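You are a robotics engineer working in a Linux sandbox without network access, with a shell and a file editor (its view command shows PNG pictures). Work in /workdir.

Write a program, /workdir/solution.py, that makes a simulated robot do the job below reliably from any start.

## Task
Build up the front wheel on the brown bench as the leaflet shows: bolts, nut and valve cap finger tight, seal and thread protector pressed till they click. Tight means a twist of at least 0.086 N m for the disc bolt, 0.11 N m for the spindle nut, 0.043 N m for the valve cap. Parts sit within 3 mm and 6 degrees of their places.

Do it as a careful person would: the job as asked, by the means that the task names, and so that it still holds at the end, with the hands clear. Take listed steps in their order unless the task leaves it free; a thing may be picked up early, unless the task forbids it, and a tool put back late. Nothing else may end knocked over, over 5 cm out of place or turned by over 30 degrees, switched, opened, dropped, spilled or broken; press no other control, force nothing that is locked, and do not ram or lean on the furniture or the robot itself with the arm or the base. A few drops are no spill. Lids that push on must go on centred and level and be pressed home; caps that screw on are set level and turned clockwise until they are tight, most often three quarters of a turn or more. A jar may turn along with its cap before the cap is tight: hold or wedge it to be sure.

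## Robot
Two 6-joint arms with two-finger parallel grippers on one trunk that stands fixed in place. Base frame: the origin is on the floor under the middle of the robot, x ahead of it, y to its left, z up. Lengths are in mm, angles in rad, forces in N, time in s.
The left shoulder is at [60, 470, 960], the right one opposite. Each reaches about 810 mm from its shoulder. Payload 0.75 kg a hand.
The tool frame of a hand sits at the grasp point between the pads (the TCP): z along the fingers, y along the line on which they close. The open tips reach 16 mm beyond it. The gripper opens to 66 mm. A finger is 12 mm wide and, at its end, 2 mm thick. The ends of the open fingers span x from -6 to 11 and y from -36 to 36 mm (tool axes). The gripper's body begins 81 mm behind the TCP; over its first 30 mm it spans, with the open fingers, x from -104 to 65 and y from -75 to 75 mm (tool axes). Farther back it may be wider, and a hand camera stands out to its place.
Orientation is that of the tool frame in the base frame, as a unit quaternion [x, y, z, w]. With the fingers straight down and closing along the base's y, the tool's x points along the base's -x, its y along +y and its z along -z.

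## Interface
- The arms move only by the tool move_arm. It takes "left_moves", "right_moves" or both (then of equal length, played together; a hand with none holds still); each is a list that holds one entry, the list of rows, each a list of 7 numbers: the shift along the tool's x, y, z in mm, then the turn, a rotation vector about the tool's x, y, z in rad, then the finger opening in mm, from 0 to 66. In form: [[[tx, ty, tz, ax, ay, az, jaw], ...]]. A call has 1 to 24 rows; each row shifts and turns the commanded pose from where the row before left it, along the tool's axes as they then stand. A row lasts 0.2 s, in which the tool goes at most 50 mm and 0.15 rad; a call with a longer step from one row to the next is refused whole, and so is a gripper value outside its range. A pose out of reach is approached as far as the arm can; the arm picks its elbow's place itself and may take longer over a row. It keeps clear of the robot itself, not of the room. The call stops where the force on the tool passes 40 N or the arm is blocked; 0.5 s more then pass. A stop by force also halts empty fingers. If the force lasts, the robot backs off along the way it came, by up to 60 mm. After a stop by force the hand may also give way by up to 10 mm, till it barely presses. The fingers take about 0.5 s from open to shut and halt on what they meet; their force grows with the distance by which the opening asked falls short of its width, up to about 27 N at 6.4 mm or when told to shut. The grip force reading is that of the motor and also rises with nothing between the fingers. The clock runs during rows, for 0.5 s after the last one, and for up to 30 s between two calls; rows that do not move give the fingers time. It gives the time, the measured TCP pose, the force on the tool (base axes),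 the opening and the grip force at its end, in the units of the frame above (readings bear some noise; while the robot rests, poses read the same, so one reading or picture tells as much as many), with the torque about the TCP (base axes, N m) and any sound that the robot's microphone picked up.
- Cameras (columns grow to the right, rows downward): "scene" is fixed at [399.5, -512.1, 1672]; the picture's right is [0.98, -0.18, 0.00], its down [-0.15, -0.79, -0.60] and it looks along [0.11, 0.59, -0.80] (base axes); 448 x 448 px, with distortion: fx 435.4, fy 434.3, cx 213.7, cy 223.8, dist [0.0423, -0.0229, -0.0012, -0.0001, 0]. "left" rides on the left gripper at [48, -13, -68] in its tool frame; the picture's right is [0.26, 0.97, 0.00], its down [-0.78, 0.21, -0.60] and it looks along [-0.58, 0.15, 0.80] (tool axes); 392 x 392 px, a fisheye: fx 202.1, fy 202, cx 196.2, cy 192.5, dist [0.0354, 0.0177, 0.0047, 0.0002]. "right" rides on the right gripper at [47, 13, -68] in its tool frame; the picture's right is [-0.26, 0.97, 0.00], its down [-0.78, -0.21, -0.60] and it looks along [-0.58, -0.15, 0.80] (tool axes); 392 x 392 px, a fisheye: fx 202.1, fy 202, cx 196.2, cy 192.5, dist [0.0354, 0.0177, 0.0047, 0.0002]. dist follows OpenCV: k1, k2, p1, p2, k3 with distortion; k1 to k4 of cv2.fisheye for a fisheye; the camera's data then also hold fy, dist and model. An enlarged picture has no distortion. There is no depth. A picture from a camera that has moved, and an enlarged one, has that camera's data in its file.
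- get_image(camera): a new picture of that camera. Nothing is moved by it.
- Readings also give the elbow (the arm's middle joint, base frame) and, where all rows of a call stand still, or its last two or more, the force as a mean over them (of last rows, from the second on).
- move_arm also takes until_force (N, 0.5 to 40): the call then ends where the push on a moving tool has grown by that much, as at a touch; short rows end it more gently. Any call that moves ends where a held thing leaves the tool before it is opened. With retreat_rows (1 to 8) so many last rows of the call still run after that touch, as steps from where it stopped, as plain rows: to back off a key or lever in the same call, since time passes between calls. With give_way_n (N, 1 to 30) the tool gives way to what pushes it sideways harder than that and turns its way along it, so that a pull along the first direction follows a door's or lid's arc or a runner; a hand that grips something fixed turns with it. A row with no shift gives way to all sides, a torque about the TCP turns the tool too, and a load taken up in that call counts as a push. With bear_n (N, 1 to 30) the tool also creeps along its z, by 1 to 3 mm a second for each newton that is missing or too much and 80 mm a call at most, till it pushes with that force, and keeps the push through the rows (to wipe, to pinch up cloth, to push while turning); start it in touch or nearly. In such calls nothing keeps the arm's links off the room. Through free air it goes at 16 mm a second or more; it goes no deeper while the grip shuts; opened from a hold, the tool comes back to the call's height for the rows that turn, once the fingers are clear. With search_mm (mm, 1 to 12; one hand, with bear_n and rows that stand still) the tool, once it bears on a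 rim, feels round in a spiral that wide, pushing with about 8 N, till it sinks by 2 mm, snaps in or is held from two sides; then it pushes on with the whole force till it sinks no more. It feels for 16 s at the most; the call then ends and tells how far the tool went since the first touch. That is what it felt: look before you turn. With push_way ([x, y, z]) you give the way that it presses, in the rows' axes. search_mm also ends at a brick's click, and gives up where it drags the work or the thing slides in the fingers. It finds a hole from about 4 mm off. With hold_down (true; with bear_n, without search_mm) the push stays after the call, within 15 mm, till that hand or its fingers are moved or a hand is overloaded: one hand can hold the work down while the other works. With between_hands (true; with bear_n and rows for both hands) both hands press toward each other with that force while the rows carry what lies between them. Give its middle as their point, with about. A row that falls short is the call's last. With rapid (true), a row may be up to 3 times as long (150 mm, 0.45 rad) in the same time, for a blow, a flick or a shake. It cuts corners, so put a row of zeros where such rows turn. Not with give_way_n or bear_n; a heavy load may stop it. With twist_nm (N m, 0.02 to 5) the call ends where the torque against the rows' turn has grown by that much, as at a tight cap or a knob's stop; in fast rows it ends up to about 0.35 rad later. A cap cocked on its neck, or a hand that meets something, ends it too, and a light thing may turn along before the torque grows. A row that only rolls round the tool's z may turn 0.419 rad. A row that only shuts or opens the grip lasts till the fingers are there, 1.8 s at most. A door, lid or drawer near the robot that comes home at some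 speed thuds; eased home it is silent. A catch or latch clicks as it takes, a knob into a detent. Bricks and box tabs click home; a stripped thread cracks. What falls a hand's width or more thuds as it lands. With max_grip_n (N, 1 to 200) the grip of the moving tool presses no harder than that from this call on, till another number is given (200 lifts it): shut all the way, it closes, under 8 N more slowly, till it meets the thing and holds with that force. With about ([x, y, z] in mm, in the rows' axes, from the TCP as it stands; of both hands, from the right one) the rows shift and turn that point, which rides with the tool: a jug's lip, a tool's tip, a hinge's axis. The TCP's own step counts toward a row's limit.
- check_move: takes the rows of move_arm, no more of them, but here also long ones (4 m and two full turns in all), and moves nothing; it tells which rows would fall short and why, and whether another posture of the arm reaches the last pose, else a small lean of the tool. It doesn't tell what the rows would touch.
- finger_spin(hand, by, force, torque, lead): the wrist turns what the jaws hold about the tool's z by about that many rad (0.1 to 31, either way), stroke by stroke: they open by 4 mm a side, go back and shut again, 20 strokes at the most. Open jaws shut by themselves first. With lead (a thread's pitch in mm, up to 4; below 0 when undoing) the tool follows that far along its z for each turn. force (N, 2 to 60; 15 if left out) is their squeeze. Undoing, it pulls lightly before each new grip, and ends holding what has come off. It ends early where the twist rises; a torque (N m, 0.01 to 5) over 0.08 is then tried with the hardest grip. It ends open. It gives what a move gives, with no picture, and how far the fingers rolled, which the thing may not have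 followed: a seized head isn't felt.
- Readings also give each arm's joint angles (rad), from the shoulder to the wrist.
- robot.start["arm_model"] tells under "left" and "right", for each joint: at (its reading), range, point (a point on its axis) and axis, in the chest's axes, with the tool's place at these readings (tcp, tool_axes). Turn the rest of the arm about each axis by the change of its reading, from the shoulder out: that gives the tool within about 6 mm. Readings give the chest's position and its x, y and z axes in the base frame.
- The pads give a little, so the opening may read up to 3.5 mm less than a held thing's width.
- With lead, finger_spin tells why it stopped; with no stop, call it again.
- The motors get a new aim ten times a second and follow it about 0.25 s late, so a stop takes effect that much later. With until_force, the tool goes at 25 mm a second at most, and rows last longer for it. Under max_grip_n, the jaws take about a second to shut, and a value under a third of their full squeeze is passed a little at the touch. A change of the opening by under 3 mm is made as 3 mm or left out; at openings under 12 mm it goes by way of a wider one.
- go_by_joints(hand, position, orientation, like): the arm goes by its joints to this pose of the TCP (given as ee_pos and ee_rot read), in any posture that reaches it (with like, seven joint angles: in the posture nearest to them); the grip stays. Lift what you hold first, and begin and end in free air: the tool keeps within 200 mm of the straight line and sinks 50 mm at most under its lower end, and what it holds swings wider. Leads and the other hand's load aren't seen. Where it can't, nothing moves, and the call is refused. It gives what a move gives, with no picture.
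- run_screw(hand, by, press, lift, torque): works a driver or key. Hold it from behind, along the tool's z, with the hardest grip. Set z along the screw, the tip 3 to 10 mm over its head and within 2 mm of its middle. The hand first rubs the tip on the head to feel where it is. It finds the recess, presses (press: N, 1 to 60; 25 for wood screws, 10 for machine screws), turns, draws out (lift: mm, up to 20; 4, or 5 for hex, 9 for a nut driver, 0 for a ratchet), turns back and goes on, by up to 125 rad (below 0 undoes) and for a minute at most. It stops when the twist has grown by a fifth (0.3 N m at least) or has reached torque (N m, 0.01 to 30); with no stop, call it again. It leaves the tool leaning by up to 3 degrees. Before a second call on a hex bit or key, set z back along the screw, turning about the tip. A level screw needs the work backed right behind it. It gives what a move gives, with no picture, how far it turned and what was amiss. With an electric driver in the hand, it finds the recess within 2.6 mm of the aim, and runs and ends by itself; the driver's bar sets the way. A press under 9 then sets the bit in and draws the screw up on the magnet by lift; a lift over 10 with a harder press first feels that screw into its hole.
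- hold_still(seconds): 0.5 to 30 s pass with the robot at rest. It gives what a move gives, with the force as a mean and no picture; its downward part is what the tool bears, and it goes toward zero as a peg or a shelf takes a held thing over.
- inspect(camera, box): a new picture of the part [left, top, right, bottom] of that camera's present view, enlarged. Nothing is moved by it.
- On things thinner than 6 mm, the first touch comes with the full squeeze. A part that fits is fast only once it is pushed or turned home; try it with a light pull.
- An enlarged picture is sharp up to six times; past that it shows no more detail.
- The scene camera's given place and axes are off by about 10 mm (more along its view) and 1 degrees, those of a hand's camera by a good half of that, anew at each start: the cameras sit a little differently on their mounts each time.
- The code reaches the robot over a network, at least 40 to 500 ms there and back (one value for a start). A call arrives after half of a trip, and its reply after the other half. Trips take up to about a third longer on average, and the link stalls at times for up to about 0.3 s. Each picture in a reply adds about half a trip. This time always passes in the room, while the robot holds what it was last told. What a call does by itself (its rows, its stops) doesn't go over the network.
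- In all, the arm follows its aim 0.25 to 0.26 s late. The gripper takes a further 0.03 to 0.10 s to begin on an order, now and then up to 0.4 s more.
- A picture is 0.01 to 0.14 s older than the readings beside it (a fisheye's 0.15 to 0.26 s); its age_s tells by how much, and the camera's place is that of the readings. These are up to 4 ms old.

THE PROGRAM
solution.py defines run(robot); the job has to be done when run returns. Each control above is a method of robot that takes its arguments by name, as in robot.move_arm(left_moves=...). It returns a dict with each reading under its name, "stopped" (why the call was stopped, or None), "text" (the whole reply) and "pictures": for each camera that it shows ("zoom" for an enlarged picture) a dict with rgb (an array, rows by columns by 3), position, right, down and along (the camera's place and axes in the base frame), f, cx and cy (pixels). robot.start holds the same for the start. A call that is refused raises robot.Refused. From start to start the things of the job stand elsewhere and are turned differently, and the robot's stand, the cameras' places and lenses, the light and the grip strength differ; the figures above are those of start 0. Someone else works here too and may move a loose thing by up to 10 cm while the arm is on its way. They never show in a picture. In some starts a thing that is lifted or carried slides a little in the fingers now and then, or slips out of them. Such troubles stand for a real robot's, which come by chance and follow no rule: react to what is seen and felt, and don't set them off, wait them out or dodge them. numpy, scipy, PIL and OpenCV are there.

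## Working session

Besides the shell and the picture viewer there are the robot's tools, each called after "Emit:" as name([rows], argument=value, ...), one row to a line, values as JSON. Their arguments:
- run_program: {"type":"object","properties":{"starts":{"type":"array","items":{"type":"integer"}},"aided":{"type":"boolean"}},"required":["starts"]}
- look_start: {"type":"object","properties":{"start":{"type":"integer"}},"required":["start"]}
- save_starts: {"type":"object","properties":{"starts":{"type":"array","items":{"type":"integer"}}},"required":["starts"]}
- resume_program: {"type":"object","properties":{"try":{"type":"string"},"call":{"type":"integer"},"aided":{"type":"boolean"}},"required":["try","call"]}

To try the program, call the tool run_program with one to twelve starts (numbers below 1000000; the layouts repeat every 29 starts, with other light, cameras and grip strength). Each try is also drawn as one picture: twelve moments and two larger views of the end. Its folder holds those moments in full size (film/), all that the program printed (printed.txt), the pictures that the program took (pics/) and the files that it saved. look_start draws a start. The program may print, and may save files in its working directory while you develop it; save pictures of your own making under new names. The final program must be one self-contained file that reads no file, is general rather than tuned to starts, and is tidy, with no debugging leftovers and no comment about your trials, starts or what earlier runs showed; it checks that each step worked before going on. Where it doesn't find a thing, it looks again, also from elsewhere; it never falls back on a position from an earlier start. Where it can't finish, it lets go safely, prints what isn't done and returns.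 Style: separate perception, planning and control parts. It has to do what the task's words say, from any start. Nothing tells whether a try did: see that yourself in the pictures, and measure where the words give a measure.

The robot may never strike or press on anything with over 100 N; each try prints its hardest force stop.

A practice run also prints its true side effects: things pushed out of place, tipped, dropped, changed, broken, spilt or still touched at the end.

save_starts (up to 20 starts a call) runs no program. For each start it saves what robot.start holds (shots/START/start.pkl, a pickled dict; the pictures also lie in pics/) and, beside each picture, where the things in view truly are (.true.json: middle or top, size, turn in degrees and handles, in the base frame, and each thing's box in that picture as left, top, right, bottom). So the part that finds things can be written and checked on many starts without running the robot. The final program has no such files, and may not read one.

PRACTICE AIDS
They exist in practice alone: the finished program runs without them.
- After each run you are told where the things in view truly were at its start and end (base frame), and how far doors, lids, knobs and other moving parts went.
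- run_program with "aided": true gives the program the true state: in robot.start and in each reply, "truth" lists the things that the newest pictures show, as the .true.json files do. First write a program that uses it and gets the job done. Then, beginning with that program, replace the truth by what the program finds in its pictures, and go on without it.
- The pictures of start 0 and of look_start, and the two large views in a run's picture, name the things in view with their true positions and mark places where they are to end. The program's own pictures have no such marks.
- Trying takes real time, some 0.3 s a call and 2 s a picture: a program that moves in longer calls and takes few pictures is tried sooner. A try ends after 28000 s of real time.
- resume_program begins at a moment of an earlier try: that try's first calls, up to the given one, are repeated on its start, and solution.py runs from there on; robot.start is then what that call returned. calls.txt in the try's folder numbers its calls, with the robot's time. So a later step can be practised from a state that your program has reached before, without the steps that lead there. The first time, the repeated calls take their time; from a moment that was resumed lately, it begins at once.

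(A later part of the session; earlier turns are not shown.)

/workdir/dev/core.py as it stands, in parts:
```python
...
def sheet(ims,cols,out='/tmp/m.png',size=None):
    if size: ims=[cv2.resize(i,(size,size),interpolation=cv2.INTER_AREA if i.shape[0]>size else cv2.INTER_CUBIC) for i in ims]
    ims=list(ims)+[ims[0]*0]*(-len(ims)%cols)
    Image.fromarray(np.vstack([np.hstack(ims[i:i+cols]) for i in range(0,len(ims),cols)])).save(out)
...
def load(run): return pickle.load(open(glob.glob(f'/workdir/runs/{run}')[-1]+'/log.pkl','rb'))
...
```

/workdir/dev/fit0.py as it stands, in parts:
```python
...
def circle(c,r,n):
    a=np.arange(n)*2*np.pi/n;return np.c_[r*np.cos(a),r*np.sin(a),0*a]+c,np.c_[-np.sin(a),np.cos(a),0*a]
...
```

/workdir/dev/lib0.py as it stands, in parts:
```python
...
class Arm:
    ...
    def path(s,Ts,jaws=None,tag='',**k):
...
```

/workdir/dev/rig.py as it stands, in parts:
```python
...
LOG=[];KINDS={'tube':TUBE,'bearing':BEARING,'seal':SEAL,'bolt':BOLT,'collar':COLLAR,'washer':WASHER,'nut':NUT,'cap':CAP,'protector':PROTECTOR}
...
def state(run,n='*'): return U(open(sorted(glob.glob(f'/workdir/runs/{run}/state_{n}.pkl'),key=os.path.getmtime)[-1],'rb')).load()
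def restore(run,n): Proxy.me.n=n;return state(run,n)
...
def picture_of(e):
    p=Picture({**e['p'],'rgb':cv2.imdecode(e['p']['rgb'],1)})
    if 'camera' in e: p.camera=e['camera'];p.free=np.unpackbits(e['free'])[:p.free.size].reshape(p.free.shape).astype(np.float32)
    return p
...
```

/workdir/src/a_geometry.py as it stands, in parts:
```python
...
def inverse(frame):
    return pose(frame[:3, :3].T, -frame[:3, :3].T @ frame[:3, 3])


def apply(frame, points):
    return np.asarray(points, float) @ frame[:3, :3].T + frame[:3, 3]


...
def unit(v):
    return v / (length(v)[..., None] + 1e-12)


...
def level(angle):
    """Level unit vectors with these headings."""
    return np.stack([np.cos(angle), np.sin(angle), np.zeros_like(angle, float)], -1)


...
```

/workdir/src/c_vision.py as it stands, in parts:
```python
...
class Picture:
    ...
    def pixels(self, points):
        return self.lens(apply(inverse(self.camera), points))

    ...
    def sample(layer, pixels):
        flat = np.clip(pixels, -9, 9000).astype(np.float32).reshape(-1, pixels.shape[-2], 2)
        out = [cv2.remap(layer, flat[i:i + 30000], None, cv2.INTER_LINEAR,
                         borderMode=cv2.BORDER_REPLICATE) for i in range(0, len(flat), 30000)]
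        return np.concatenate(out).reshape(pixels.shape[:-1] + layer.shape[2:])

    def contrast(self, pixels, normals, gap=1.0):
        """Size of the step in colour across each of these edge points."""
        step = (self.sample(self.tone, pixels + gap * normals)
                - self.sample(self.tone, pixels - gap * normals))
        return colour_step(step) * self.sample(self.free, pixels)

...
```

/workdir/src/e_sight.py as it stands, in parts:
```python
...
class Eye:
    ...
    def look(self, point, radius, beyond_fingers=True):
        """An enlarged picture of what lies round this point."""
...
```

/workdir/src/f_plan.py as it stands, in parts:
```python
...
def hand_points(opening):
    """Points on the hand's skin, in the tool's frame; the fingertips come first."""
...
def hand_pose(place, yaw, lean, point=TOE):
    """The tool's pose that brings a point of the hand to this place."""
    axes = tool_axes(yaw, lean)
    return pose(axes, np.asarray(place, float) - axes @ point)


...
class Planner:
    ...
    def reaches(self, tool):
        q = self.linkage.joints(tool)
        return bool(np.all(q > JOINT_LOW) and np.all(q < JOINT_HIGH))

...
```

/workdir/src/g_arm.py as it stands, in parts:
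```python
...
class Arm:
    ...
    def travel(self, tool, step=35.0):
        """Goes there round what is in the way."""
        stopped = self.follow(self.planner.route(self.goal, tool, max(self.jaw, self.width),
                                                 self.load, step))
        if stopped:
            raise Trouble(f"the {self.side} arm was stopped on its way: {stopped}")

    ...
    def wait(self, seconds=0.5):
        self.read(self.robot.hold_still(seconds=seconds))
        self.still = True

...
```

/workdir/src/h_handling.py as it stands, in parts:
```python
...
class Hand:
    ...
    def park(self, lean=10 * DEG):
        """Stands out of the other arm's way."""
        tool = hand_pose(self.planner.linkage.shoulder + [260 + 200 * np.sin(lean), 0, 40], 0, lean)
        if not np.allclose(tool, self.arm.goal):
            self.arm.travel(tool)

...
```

Emit:
run_program(starts=[0,6], aided=true)

```text
start 0: the program ran to its end; ended at 314 s after 250 calls; force stops 0; side effects: none; picture: runs/041_start0/film.png
truly, at the start (base frame, mm): long distance tube middle [605.0, -216.0, 770.0], turned 5.0 degrees; ball bearing middle [557.0, -161.0, 746.0], turned -123.0 degrees; brake disc middle [609.0, 601.0, 758.0], turned -96.0 degrees; short collar middle [415.0, -240.0, 751.0], turned -30.0 degrees; spindle washer middle [407.0, -109.0, 755.0], turned -89.0 degrees; dust seal middle [467.0, -157.0, 744.0], turned 0.0 degrees; disc bolt middle [477.0, -286.0, 758.0], turned -83.0 degrees; disc bolt middle [516.0, -282.0, 758.0], turned -83.0 degrees; disc bolt middle [556.0, -277.0, 758.0], turned -83.0 degrees; disc bolt middle [596.0, -273.0, 758.0], turned -83.0 degrees; spindle nut middle [413.0, -48.0, 745.0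], turned -99.0 degrees; thread protector middle [409.0, 464.0, 748.0], turned -111.0 degrees; valve cap middle [412.0, -11.0, 748.0], turned -55.0 degrees; washer peg middle [407.0, -109.0, 749.0], turned -89.0 degrees; bolt block middle [536.0, -280.0, 750.0], turned -83.0 degrees; red lead middle [479.0, -450.0, 743.0]
truly, at the end (base frame, mm): brake disc middle [609.0, 601.0, 758.0], turned -96.0 degrees; short collar middle [415.0, -240.0, 751.0], turned -30.0 degrees; spindle washer middle [407.0, -109.0, 755.0], turned -89.0 degrees; dust seal middle [467.0, -157.0, 744.0], turned 0.0 degrees; disc bolt middle [477.0, -286.0, 758.0], turned -83.0 degrees; disc bolt middle [516.0, -282.0, 758.0], turned -83.0 degrees; disc bolt middle [556.0, -277.0, 758.0], turned -83.0 degrees; disc bolt middle [596.0, -273.0, 758.0], turned -83.0 degrees; spindle nut middle [413.0, -48.0, 745.0], turned -99.0 degrees; thread protector middle [409.0, 464.0, 748.0], turned -111.0 degrees; valve cap middle [412.0, -11.0, 748.0], turned -55.0 degrees; bolt block middle [536.0, -280.0, 750.0], turned -83.0 degrees; washer peg middle [407.0, -109.0, 749.0], turned -89.0 degrees; red lead middle [479.0, -450.0, 743.0]; disc rest middle [609.0, 601.0, 748.0], turned -6.0 degrees; bench wheel middle [705.0, 180.0, 826.0], turned -90.0 degrees
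[87 137s] [-0.79  4.08  0.02] 0.2 [0.18 0.16 0.14 0.04 0.13 0.05] [0.27 0.2  0.25 0.04 0.07 0.11] 18
[249 312s] 12 bea2 was4 nut4 pro5 col2 cap2 tub2 sea2 bol2 bol3 bol3 bol3 [605.9  605.15 760.06] -95
[250 313s] CHECKPOINT survey
[250 313s] end; cpu 21

start 6: the program ran to its end; ended at 365 s after 265 calls; force stops 0; side effects: none; picture: runs/041_start6/film.png
truly, at the start (base frame, mm): long distance tube middle [470.0, -223.0, 770.0], turned 148.0 degrees; ball bearing middle [420.0, -159.0, 746.0], turned 71.0 degrees; brake disc middle [352.0, 667.0, 758.0], turned -84.0 degrees; short collar middle [620.0, -208.0, 751.0], turned -56.0 degrees; spindle washer middle [260.0, -59.0, 755.0], turned -85.0 degrees; dust seal middle [405.0, -87.0, 744.0], turned 180.0 degrees; disc bolt middle [255.0, -227.0, 758.0], turned -88.0 degrees; disc bolt middle [295.0, -226.0, 758.0], turned -88.0 degrees; disc bolt middle [335.0, -225.0, 758.0], turned -88.0 degrees; disc bolt middle [375.0, -224.0, 758.0], turned -88.0 degrees; spindle nut middle [355.0, -68.0, 745.0], turned -102.0 degrees; thread protector middle [273.0, 350.0, 748.0], turned -121.0 degrees; valve cap middle [265.0, 175.0, 748.0], turned -121.0 degrees; bolt block middle [315.0, -225.0, 750.0], turned -88.0 degrees; washer peg middle [260.0, -59.0, 749.0], turned -85.0 degrees; red plug middle [426.0, -378.0, 746.0], turned -90.0 degrees
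truly, at the end (base frame, mm): long distance tube middle [470.0, -223.0, 770.0], turned 148.0 degrees; ball bearing middle [420.0, -159.0, 746.0], turned 71.0 degrees; brake disc middle [352.0, 667.0, 758.0], turned -84.0 degrees; short collar middle [620.0, -208.0, 751.0], turned -56.0 degrees; spindle washer middle [260.0, -59.0, 755.0], turned -85.0 degrees; dust seal middle [405.0, -87.0, 744.0], turned 180.0 degrees; disc bolt middle [255.0, -227.0, 758.0], turned -88.0 degrees; disc bolt middle [295.0, -226.0, 758.0], turned -88.0 degrees; disc bolt middle [335.0, -225.0, 758.0], turned -88.0 degrees; disc bolt middle [375.0, -224.0, 758.0], turned -88.0 degrees; spindle nut middle [355.0, -68.0, 745.0], turned -102.0 degrees; thread protector middle [273.0, 350.0, 748.0], turned -121.0 degrees; valve cap middle [265.0, 175.0, 748.0], turned -121.0 degrees; bench wheel middle [555.0, 230.0, 826.0], turned -90.0 degrees; bolt block middle [315.0, -225.0, 750.0], turned -88.0 degrees; washer peg middle [260.0, -59.0, 749.0], turned -85.0 degrees
[84 139s] [-0.53 -5.66  0.01] -0.62 [0.25 0.16 0.21 0.06 0.12 0.1 ] [0.16 0.14 0.17 0.04 0.07 0.08] 18
[242 316s] 12 was4 bea5 nut4 pro3 tub6 cap4 bol5 bol5 col8 sea6 bol5 bol5 [355.43 663.1  761.8 ] -84
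[243 318s] CHECKPOINT survey
[265 365s] end; cpu 22
```

```bash
cd /workdir/dev; cat > geo2.py <<'E'
from rig import *
shop=state('041_start6');hub=shop.room.hub*[1,1,0];ims=[]
R,r,zc=map(float,sys.argv[1:4])
for e in load('041_start6'):
    if e['kind']=='pic' and e['n']>243:
        p=picture_of(e);im=cv2.resize((255*(p.rgb/255)**.55).astype(np.uint8),None,fx=2,fy=2);eye=p.camera[:3,3]
        def dots(X,c,s=1):
            for u in p.pixels(X)*2+.5: cv2.circle(im,tuple(np.clip(u,-99,999).astype(int).tolist()),s,c,-1)
        if 'other' in e: dots(apply(e['other'],hand_points(24)),(0,255,0),3)
        else:
            a,b=np.meshgrid(np.arange(0,360,1.)*DEG,np.arange(0,360,1.)*DEG);n=level(a)*np.cos(b)[...,None]+np.sin(b)[...,None]*UP;X=hub+R*level(a)+zc*UP+r*n
            dots(X[abs((unit(X-eye)*n).sum(-1))<.004],(0,255,255));dots(np.linspace([180,-600,833],[180,600,833],300),(255,0,255))
        ims.append(im)
sheet(ims,4,size=390)
E
python3 geo2.py 246 35 815
```

```text
(no output)
```

View /tmp/m.png

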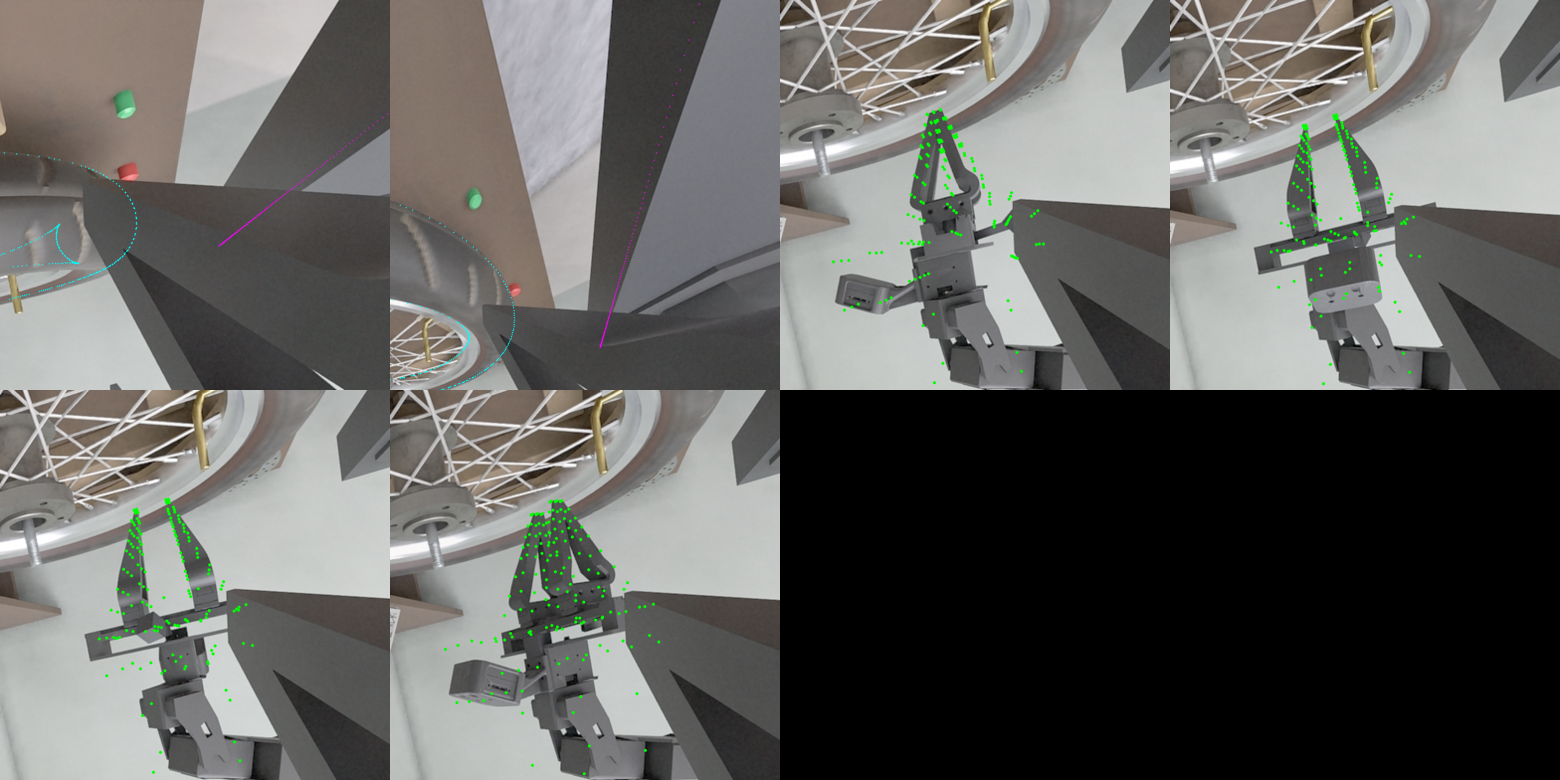

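```bash
cd /workdir; cat > solution.py <<'E'
import sys; sys.path.insert(0,'/workdir/dev')
from rig import *
@guarded
def run(robot):
    shop=restore('041_start6',243);hub=shop.room.hub;L,R=shop.hands
    L.park()
    for x,y,z,yaw,lean in((-270,-230,880,85,50),(-270,-180,850,75,50),(-330,-130,920,90,50)):
        T=hand_pose([hub[0]+x,hub[1]+y,z],yaw*DEG,lean*DEG)
        if R.planner.reaches(T): R.arm.travel(T);R.eye.look(np.array([230,250,830.]),160)
    L.arm.jaw=24;R.park();R.arm.travel(hand_pose([430,-140,1010],80*DEG,72*DEG));X=apply(R.arm.tool,[0,10,370])
    for yaw in(-10,-100,80):
        L.arm.travel(hand_pose([*X[:2],890],yaw*DEG,0));L.arm.wait();R.eye.look(L.arm.at([0,0,-60]),120);LOG[-1]['other']=L.arm.tool
E
```

```text
(no output)
```

Emit:
resume_program(try="041_start6", call=243)

```text
start 6: the program ran to its end; ended at 357 s after 19 calls; force stops 0; side effects: none; picture: runs/042_start6/film.png
truly, at the start (base frame, mm): long distance tube middle [470.0, -223.0, 770.0], turned 148.0 degrees; ball bearing middle [420.0, -159.0, 746.0], turned 71.0 degrees; brake disc middle [352.0, 667.0, 758.0], turned -84.0 degrees; short collar middle [620.0, -208.0, 751.0], turned -56.0 degrees; spindle washer middle [260.0, -59.0, 755.0], turned -85.0 degrees; dust seal middle [405.0, -87.0, 744.0], turned 180.0 degrees; disc bolt middle [255.0, -227.0, 758.0], turned -88.0 degrees; disc bolt middle [295.0, -226.0, 758.0], turned -88.0 degrees; disc bolt middle [335.0, -225.0, 758.0], turned -88.0 degrees; disc bolt middle [375.0, -224.0, 758.0], turned -88.0 degrees; spindle nut middle [355.0, -68.0, 745.0], turned -102.0 degrees; thread protector middle [273.0, 350.0, 748.0], turned -121.0 degrees; valve cap middle [265.0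, 175.0, 748.0], turned -121.0 degrees; bolt block middle [315.0, -225.0, 750.0], turned -88.0 degrees; washer peg middle [260.0, -59.0, 749.0], turned -85.0 degrees; red plug middle [426.0, -378.0, 746.0], turned -90.0 degrees
truly, at the end (base frame, mm): long distance tube middle [470.0, -223.0, 770.0], turned 148.0 degrees; ball bearing middle [420.0, -159.0, 746.0], turned 71.0 degrees; brake disc middle [352.0, 667.0, 758.0], turned -84.0 degrees; short collar middle [620.0, -208.0, 751.0], turned -56.0 degrees; spindle washer middle [260.0, -59.0, 755.0], turned -85.0 degrees; dust seal middle [405.0, -87.0, 744.0], turned 180.0 degrees; disc bolt middle [255.0, -227.0, 758.0], turned -88.0 degrees; disc bolt middle [295.0, -226.0, 758.0], turned -88.0 degrees; disc bolt middle [335.0, -225.0, 758.0], turned -88.0 degrees; disc bolt middle [375.0, -224.0, 758.0], turned -88.0 degrees; spindle nut middle [355.0, -68.0, 745.0], turned -102.0 degrees; thread protector middle [273.0, 350.0, 748.0], turned -121.0 degrees; valve cap middle [265.0, 175.0, 748.0], turned -121.0 degrees; bench wheel middle [555.0, 230.0, 826.0], turned -90.0 degrees; bolt block middle [315.0, -225.0, 750.0], turned -88.0 degrees; leaflet middle [794.0, 230.0, 1033.0], turned -90.0 degrees
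[262 357s] end; cpu 0
```

```bash
cd /workdir/dev; cat > geo3.py <<'E'
from rig import *
ims=[];E=[e for e in load('042_start6') if e['kind']=='pic']
for e,ax in zip([e for e in E if 'other' in e],(0,1,1)):
    p=picture_of(e);u,z=np.meshgrid(np.arange(-120,100,.44),np.arange(-170,30,.44));X=np.stack([u*(ax==0),u*(ax==1),z],-1)
    im=(255*(p.sample(p.rgb,p.pixels(apply(e['other'],X)))/255)**.6).astype(np.uint8);print(apply(inverse(e['other']),p.camera[:3,3]))
    for k in range(-120,100,20): c=int((k+120)/.44);im[::3,c]=(255,0,0);cv2.putText(im,str(k),(c,450),0,.33,(0,0,200))
    for k in range(-160,30,20): c=int((k+170)/.44);im[c,::3]=(255,0,0);cv2.putText(im,str(k),(0,c),0,.33,(0,0,200))
    ims.append(im)
sheet(ims,3)
E=[e for e in E+load('041_start6') if e['kind']=='pic' and e['n']>243 and 'other' not in e];P=[picture_of(e) for e in E]
xs,zs=np.arange(140,200,1.),np.arange(780,880,1.);S=0
for p in P:
    X=np.stack(np.meshgrid(xs,zs,np.linspace(50,300,12),indexing='ij'),-1)[...,[0,2,1]];u=p.pixels(X);t=unit(p.pixels(X+[0,1,0])-u);c=p.contrast(u,t[...,::-1]*[1,-1],2.5);S=S+(c/(c+15)).mean(-1)
for _ in range(3):
    i,j=np.unravel_index(S.argmax(),S.shape);print(xs[i],zs[j],S[i,j]);S[max(i-6,0):i+6,max(j-6,0):j+6]=0
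E
python3 geo3.py
```

```text
[   8.64 -423.42  -93.27]
[-415.77   -2.17  -92.91]
[431.35   4.69 -91.59]
181.0 780.0 2.1619143
186.0 786.0 1.5655485
176.0 835.0 1.3648422
```

View /tmp/m.png

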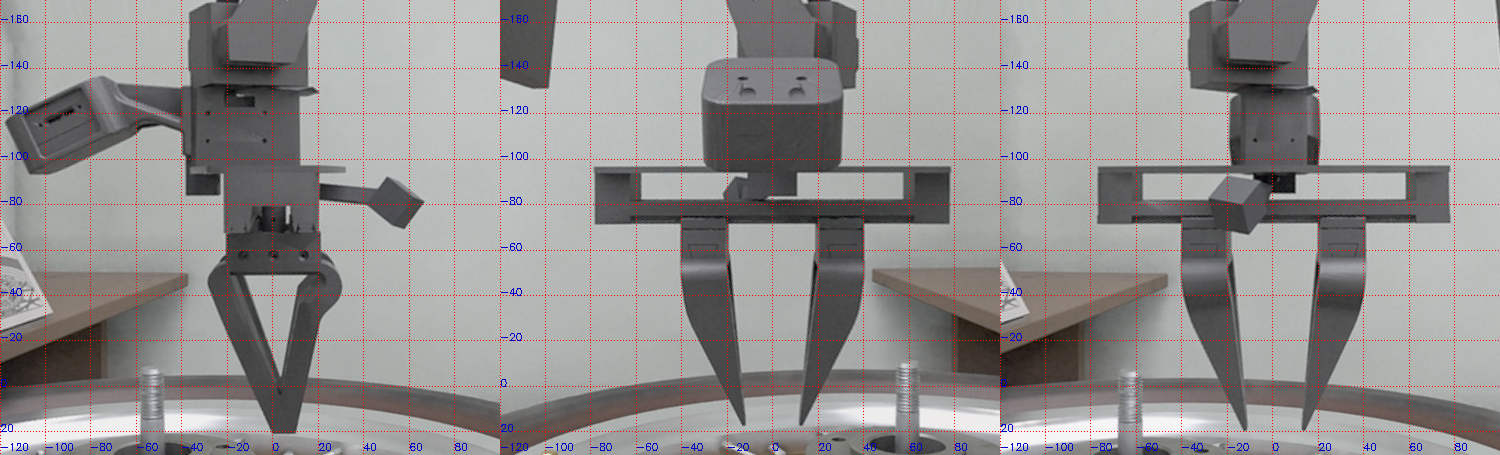

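```bash
cd /workdir && ls -la . src dev && wc -l src/*.py && cat src/a_geometry.py src/b_parts.py
```

```text
.:
total 48
drwxr-xr-x  8 agent agent 4096 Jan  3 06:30 .
drwxr-xr-x 22 root  root  4096 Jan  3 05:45 ..
drwxr-xr-x  3 agent agent 4096 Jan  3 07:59 dev
-rw-r--r--  1 agent agent  662 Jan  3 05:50 mont.py
drwxr-xr-x  2 agent agent 4096 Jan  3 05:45 pics
drwxr-xr-x 57 agent agent 4096 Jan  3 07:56 runs
drwxr-xr-x 31 agent agent 4096 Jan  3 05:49 shots
-rw-r--r--  1 agent agent  688 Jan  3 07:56 solution.py
drwxr-xr-x  2 agent agent 4096 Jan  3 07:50 src
drwxr-xr-x  3 agent agent 4096 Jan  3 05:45 start0

dev:
total 260
drwxr-xr-x 3 agent agent  4096 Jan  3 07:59 .
drwxr-xr-x 8 agent agent  4096 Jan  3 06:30 ..
drwxr-xr-x 2 agent agent  4096 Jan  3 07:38 __pycache__
-rw-r--r-- 1 agent agent   785 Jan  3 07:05 cal.pkl
-rw-r--r-- 1 agent agent  2286 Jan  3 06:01 cal1.py
-rw-r--r-- 1 agent agent  2911 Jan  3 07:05 cal2.py
-rw-r--r-- 1 agent agent  2113 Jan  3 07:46 cal3.py
-rw-r--r-- 1 agent agent  2598 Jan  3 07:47 cal4.py
-rw-r--r-- 1 agent agent   809 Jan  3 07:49 cal5.py
-rw-r--r-- 1 agent agent 23064 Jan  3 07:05 cal_0.pkl
-rw-r--r-- 1 agent agent 24819 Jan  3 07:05 cal_8.pkl
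-rw-r--r-- 1 agent agent  2273 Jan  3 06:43 core.py
-rw-r--r-- 1 agent agent  1403 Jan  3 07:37 det1.py
-rw-r--r-- 1 agent agent   515 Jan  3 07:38 det2.py
-rw-r--r-- 1 agent agent  1097 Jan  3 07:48 det3.py
-rw-r--r-- 1 agent agent  1898 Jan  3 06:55 disc1.py
-rw-r--r-- 1 agent agent   946 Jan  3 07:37 ed.py
-rw-r--r-- 1 agent agent  1853 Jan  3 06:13 exp008.py
-rw-r--r-- 1 agent agent  1895 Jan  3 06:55 exp027.py
-rw-r--r-- 1 agent agent   811 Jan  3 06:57 exp028.py
-rw-r--r-- 1 agent agent  1435 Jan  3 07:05 exp030.py
-rw-r--r-- 1 agent agent  2006 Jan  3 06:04 fing1.py
-rw-r--r-- 1 agent agent  2463 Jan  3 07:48 fing2.py
-rw-r--r-- 1 agent agent  3060 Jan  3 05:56 fit0.py
-rw-r--r-- 1 agent agent   904 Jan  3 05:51 geo0.py
-rw-r--r-- 1 agent agent  1689 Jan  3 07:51 geo1.py
-rw-r--r-- 1 agent agent   850 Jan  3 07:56 geo2.py
-rw-r--r-- 1 agent agent  1168 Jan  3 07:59 geo3.py
-rw-r--r-- 1 agent agent  5316 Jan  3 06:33 hand1.py
-rw-r--r-- 1 agent agent  3063 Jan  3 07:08 hand2.py
-rw-r--r-- 1 agent agent  1214 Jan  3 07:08 hand3.py
-rw-r--r-- 1 agent agent  1469 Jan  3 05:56 hub1.py
-rw-r--r-- 1 agent agent   845 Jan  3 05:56 hub2.py
-rw-r--r-- 1 agent agent  1273 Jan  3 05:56 kin1.py
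-rw-r--r-- 1 agent agent   780 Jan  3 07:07 lag1.py
-rw-r--r-- 1 agent agent   609 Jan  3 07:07 lag2.py
-rw-r--r-- 1 agent agent   829 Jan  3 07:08 lag3.py
-rw-r--r-- 1 agent agent   567 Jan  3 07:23 lag4.py
-rw-r--r-- 1 agent agent   596 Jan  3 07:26 lag5.py
-rw-r--r-- 1 agent agent   775 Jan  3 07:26 lag6.py
-rw-r--r-- 1 agent agent  5289 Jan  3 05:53 lib0.py
-rw-r--r-- 1 agent agent  2266 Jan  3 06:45 meas1.py
-rw-r--r-- 1 agent agent  5114 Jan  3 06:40 plan1.py
-rw-r--r-- 1 agent agent  1562 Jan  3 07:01 plan2.py
-rw-r--r-- 1 agent agent   554 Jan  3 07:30 plan3.py
-rw-r--r-- 1 agent agent   843 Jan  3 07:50 plan4.py
-rw-r--r-- 1 agent agent  4971 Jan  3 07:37 rig.py
-rw-r--r-- 1 agent agent  1068 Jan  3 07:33 show.py
-rw-r--r-- 1 agent agent   620 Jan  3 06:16 st1.py
-rw-r--r-- 1 agent agent  1203 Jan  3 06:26 st2.py

src:
total 104
drwxr-xr-x 2 agent agent  4096 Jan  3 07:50 .
drwxr-xr-x 8 agent agent  4096 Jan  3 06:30 ..
-rw-r--r-- 1 agent agent  4582 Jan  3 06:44 a_geometry.py
-rw-r--r-- 1 agent agent  1091 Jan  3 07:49 b_parts.py
-rw-r--r-- 1 agent agent 12474 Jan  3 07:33 c_vision.py
-rw-r--r-- 1 agent agent  4036 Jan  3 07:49 c_wshapes.py
-rw-r--r-- 1 agent agent  6405 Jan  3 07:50 d_calib.py
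-rw-r--r-- 1 agent agent  8650 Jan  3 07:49 e_sight.py
-rw-r--r-- 1 agent agent 16077 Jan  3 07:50 f_plan.py
-rw-r--r-- 1 agent agent  8565 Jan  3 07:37 g_arm.py
-rw-r--r-- 1 agent agent  4366 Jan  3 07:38 h_handling.py
-rw-r--r-- 1 agent agent  4031 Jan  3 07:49 i_shop.py
-rw-r--r-- 1 agent agent  3144 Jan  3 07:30 j_steps.py
  156 src/a_geometry.py
   19 src/b_parts.py
  258 src/c_vision.py
   96 src/c_wshapes.py
  123 src/d_calib.py
  161 src/e_sight.py
  314 src/f_plan.py
  184 src/g_arm.py
   98 src/h_handling.py
   86 src/i_shop.py
   73 src/j_steps.py
 1568 total
"""Builds up the front wheel on the bench as its leaflet shows."""
from dataclasses import dataclass, field
from itertools import product, takewhile

import cv2
import numpy as np
from scipy.spatial.transform import Rotation

# =====================================================================================
# Geometry (mm, rad; poses are 4 x 4 matrices)
# =====================================================================================

DEG = np.pi / 180
UP = np.array([0.0, 0.0, 1.0])


def rot_x(a):
    c, s = np.cos(a), np.sin(a)
    return np.array([[1, 0, 0], [0, c, -s], [0, s, c]])


def rot_y(a):
    c, s = np.cos(a), np.sin(a)
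    return np.array([[c, 0, s], [0, 1, 0], [-s, 0, c]])


def rot_z(a):
    c, s = np.cos(a), np.sin(a)
    return np.array([[c, -s, 0], [s, c, 0], [0, 0, 1]])


def from_rotvec(v):
    return cv2.Rodrigues(np.array(v, float))[0]


def to_rotvec(rot):
    return Rotation.from_matrix(rot).as_rotvec()


def pose(rot=np.eye(3), at=(0, 0, 0)):
    out = np.eye(4)
    out[:3, :3], out[:3, 3] = rot, at
    return out


def inverse(frame):
    return pose(frame[:3, :3].T, -frame[:3, :3].T @ frame[:3, 3])


def apply(frame, points):
    return np.asarray(points, float) @ frame[:3, :3].T + frame[:3, 3]


def shifted(frame, by):
    return pose(frame[:3, :3], frame[:3, 3] + by)


def turned(frame, rot, about):
    return pose(rot @ frame[:3, :3], about + rot @ (frame[:3, 3] - about))


def nudged(frame, twist):
    """The frame after a small shift and turn along its own axes."""
    return frame @ pose(from_rotvec(twist[3:]), twist[:3])


def twist_between(a, b):
    step = inverse(a) @ b
    return np.r_[step[:3, 3], to_rotvec(step[:3, :3])]


def adjoint(frame):
    """Carries a twist from the frame's own axes into those of its parent."""
    rot, out = frame[:3, :3], np.zeros((6, 6))
    out[:3, :3] = out[3:, 3:] = rot
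    out[:3, 3:] = np.cross(frame[:3, 3], rot.T).T
    return out


def length(v):
    return np.linalg.norm(v, axis=-1)


def unit(v):
    return v / (length(v)[..., None] + 1e-12)


def heading(v):
    return np.arctan2(v[1], v[0])


def level(angle):
    """Level unit vectors with these headings."""
    return np.stack([np.cos(angle), np.sin(angle), np.zeros_like(angle, float)], -1)


def wrap(angle, period=2 * np.pi):
    return (angle + period / 2) % period - period / 2


def tilt_of(frame):
    return np.arccos(np.clip(frame[2, 2], -1, 1))


def tool_axes(yaw, lean=0.0):
    """Fingers down, closing level, their tips leaning toward the heading yaw."""
    return rot_z(yaw) @ rot_y(np.pi - lean)


class Linkage:
    """Kinematics of one arm: waist, shoulder, elbow and a ball wrist."""
    UPPER = np.array([59.55, 0.0, 300.0])
    FOREARM = 300.0
    HAND = 199.8
    CRANK = np.arctan2(UPPER[0], UPPER[2])

    def __init__(self, shoulder):
        self.shoulder = np.array(shoulder, float)

    def frames(self, q):
        """The tool's pose, and a point on each joint's axis with that axis."""
        waist = rot_z(q[0])
        upper = waist @ rot_y(q[1])
        fore = upper @ rot_y(q[2] - np.pi / 2)
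        rolled = fore @ rot_x(q[3])
        bent = rolled @ rot_y(q[4])
        elbow = self.shoulder + upper @ self.UPPER
        wrist = elbow + fore[:, 0] * self.FOREARM
        tool = pose(bent @ rot_x(q[5]) @ rot_y(np.pi / 2), wrist + bent[:, 0] * self.HAND)
        points = np.array([self.shoulder, self.shoulder, elbow, wrist, wrist, wrist])
        axes = np.array([UP, upper[:, 1], fore[:, 1], fore[:, 0], rolled[:, 1], bent[:, 0]])
        return tool, points, axes

    def tool(self, q):
        return self.frames(q)[0]

    def jacobian(self, q, at):
        _, points, axes = self.frames(q)
        return np.vstack([np.cross(axes, at - points).T, axes.T])

    def wrist(self, tool):
        """The wrist's place as seen from the shoulder."""
        return tool[:3, 3] - tool[:3, 2] * self.HAND - self.shoulder

    def joints(self, tool):
        a, b, w = length(self.UPPER), self.FOREARM, self.wrist(tool)
        bend = np.arccos(np.clip((w @ w - a * a - b * b) / (2 * a * b), -1, 1))
        waist = heading(w)
        lift = (np.arctan2(length(w[:2]), w[2]) - self.CRANK
                - np.arctan2(b * np.sin(bend), a + b * np.cos(bend)))
        fore = rot_z(waist) @ rot_y(lift + bend + self.CRANK - np.pi / 2)
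        m = fore.T @ tool[:3, :3] @ rot_y(-np.pi / 2)
        return np.array([waist, lift, bend + self.CRANK, np.arctan2(m[1, 0], -m[2, 0]),
                         np.arccos(np.clip(m[0, 0], -1, 1)), np.arctan2(m[0, 1], m[0, 2])])


# =====================================================================================
# The workplace and the kit (heights over the floor; all else is measured from the spindle)
# =====================================================================================

BENCH, FLANGE, SPIGOT, SPINDLE_TOP = 740.0, 865.0, 869.0, 910.0
BOLT_HOLES = np.array([(28, -28, 0), (28, 28, 0), (-28, -28, 0), (-28, 28, 0)], float)
DISC_THICKNESS = 3.5
DISC_TOP = FLANGE + DISC_THICKNESS

# Points of the hand, in the tool's frame.
TIP = np.array([3.0, 0.0, 16.2])      # between the middles of the fingertips
TOE = np.array([7.9, 0.0, 16.5])      # between those of their corners that a lean brings lowest
PAD = np.array([4.4, 0.0, 11.0])      # where the axis of a held part passes
LENS = np.array([48.0, 0.0, -70.0])   # about where the camera is
SHOULDERS = {"left": (60, 470, 960), "right": (60, -470, 960)}
CAMERA_MOUNTS = {"left": pose(from_rotvec([-0.5434, -0.4183, 1.2642]), [48.3, -12.4, -70.2]),
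                 "right": pose(from_rotvec([-0.4478, -0.5824, 1.7592]), [48.0, 12.6, -67.5])}
```

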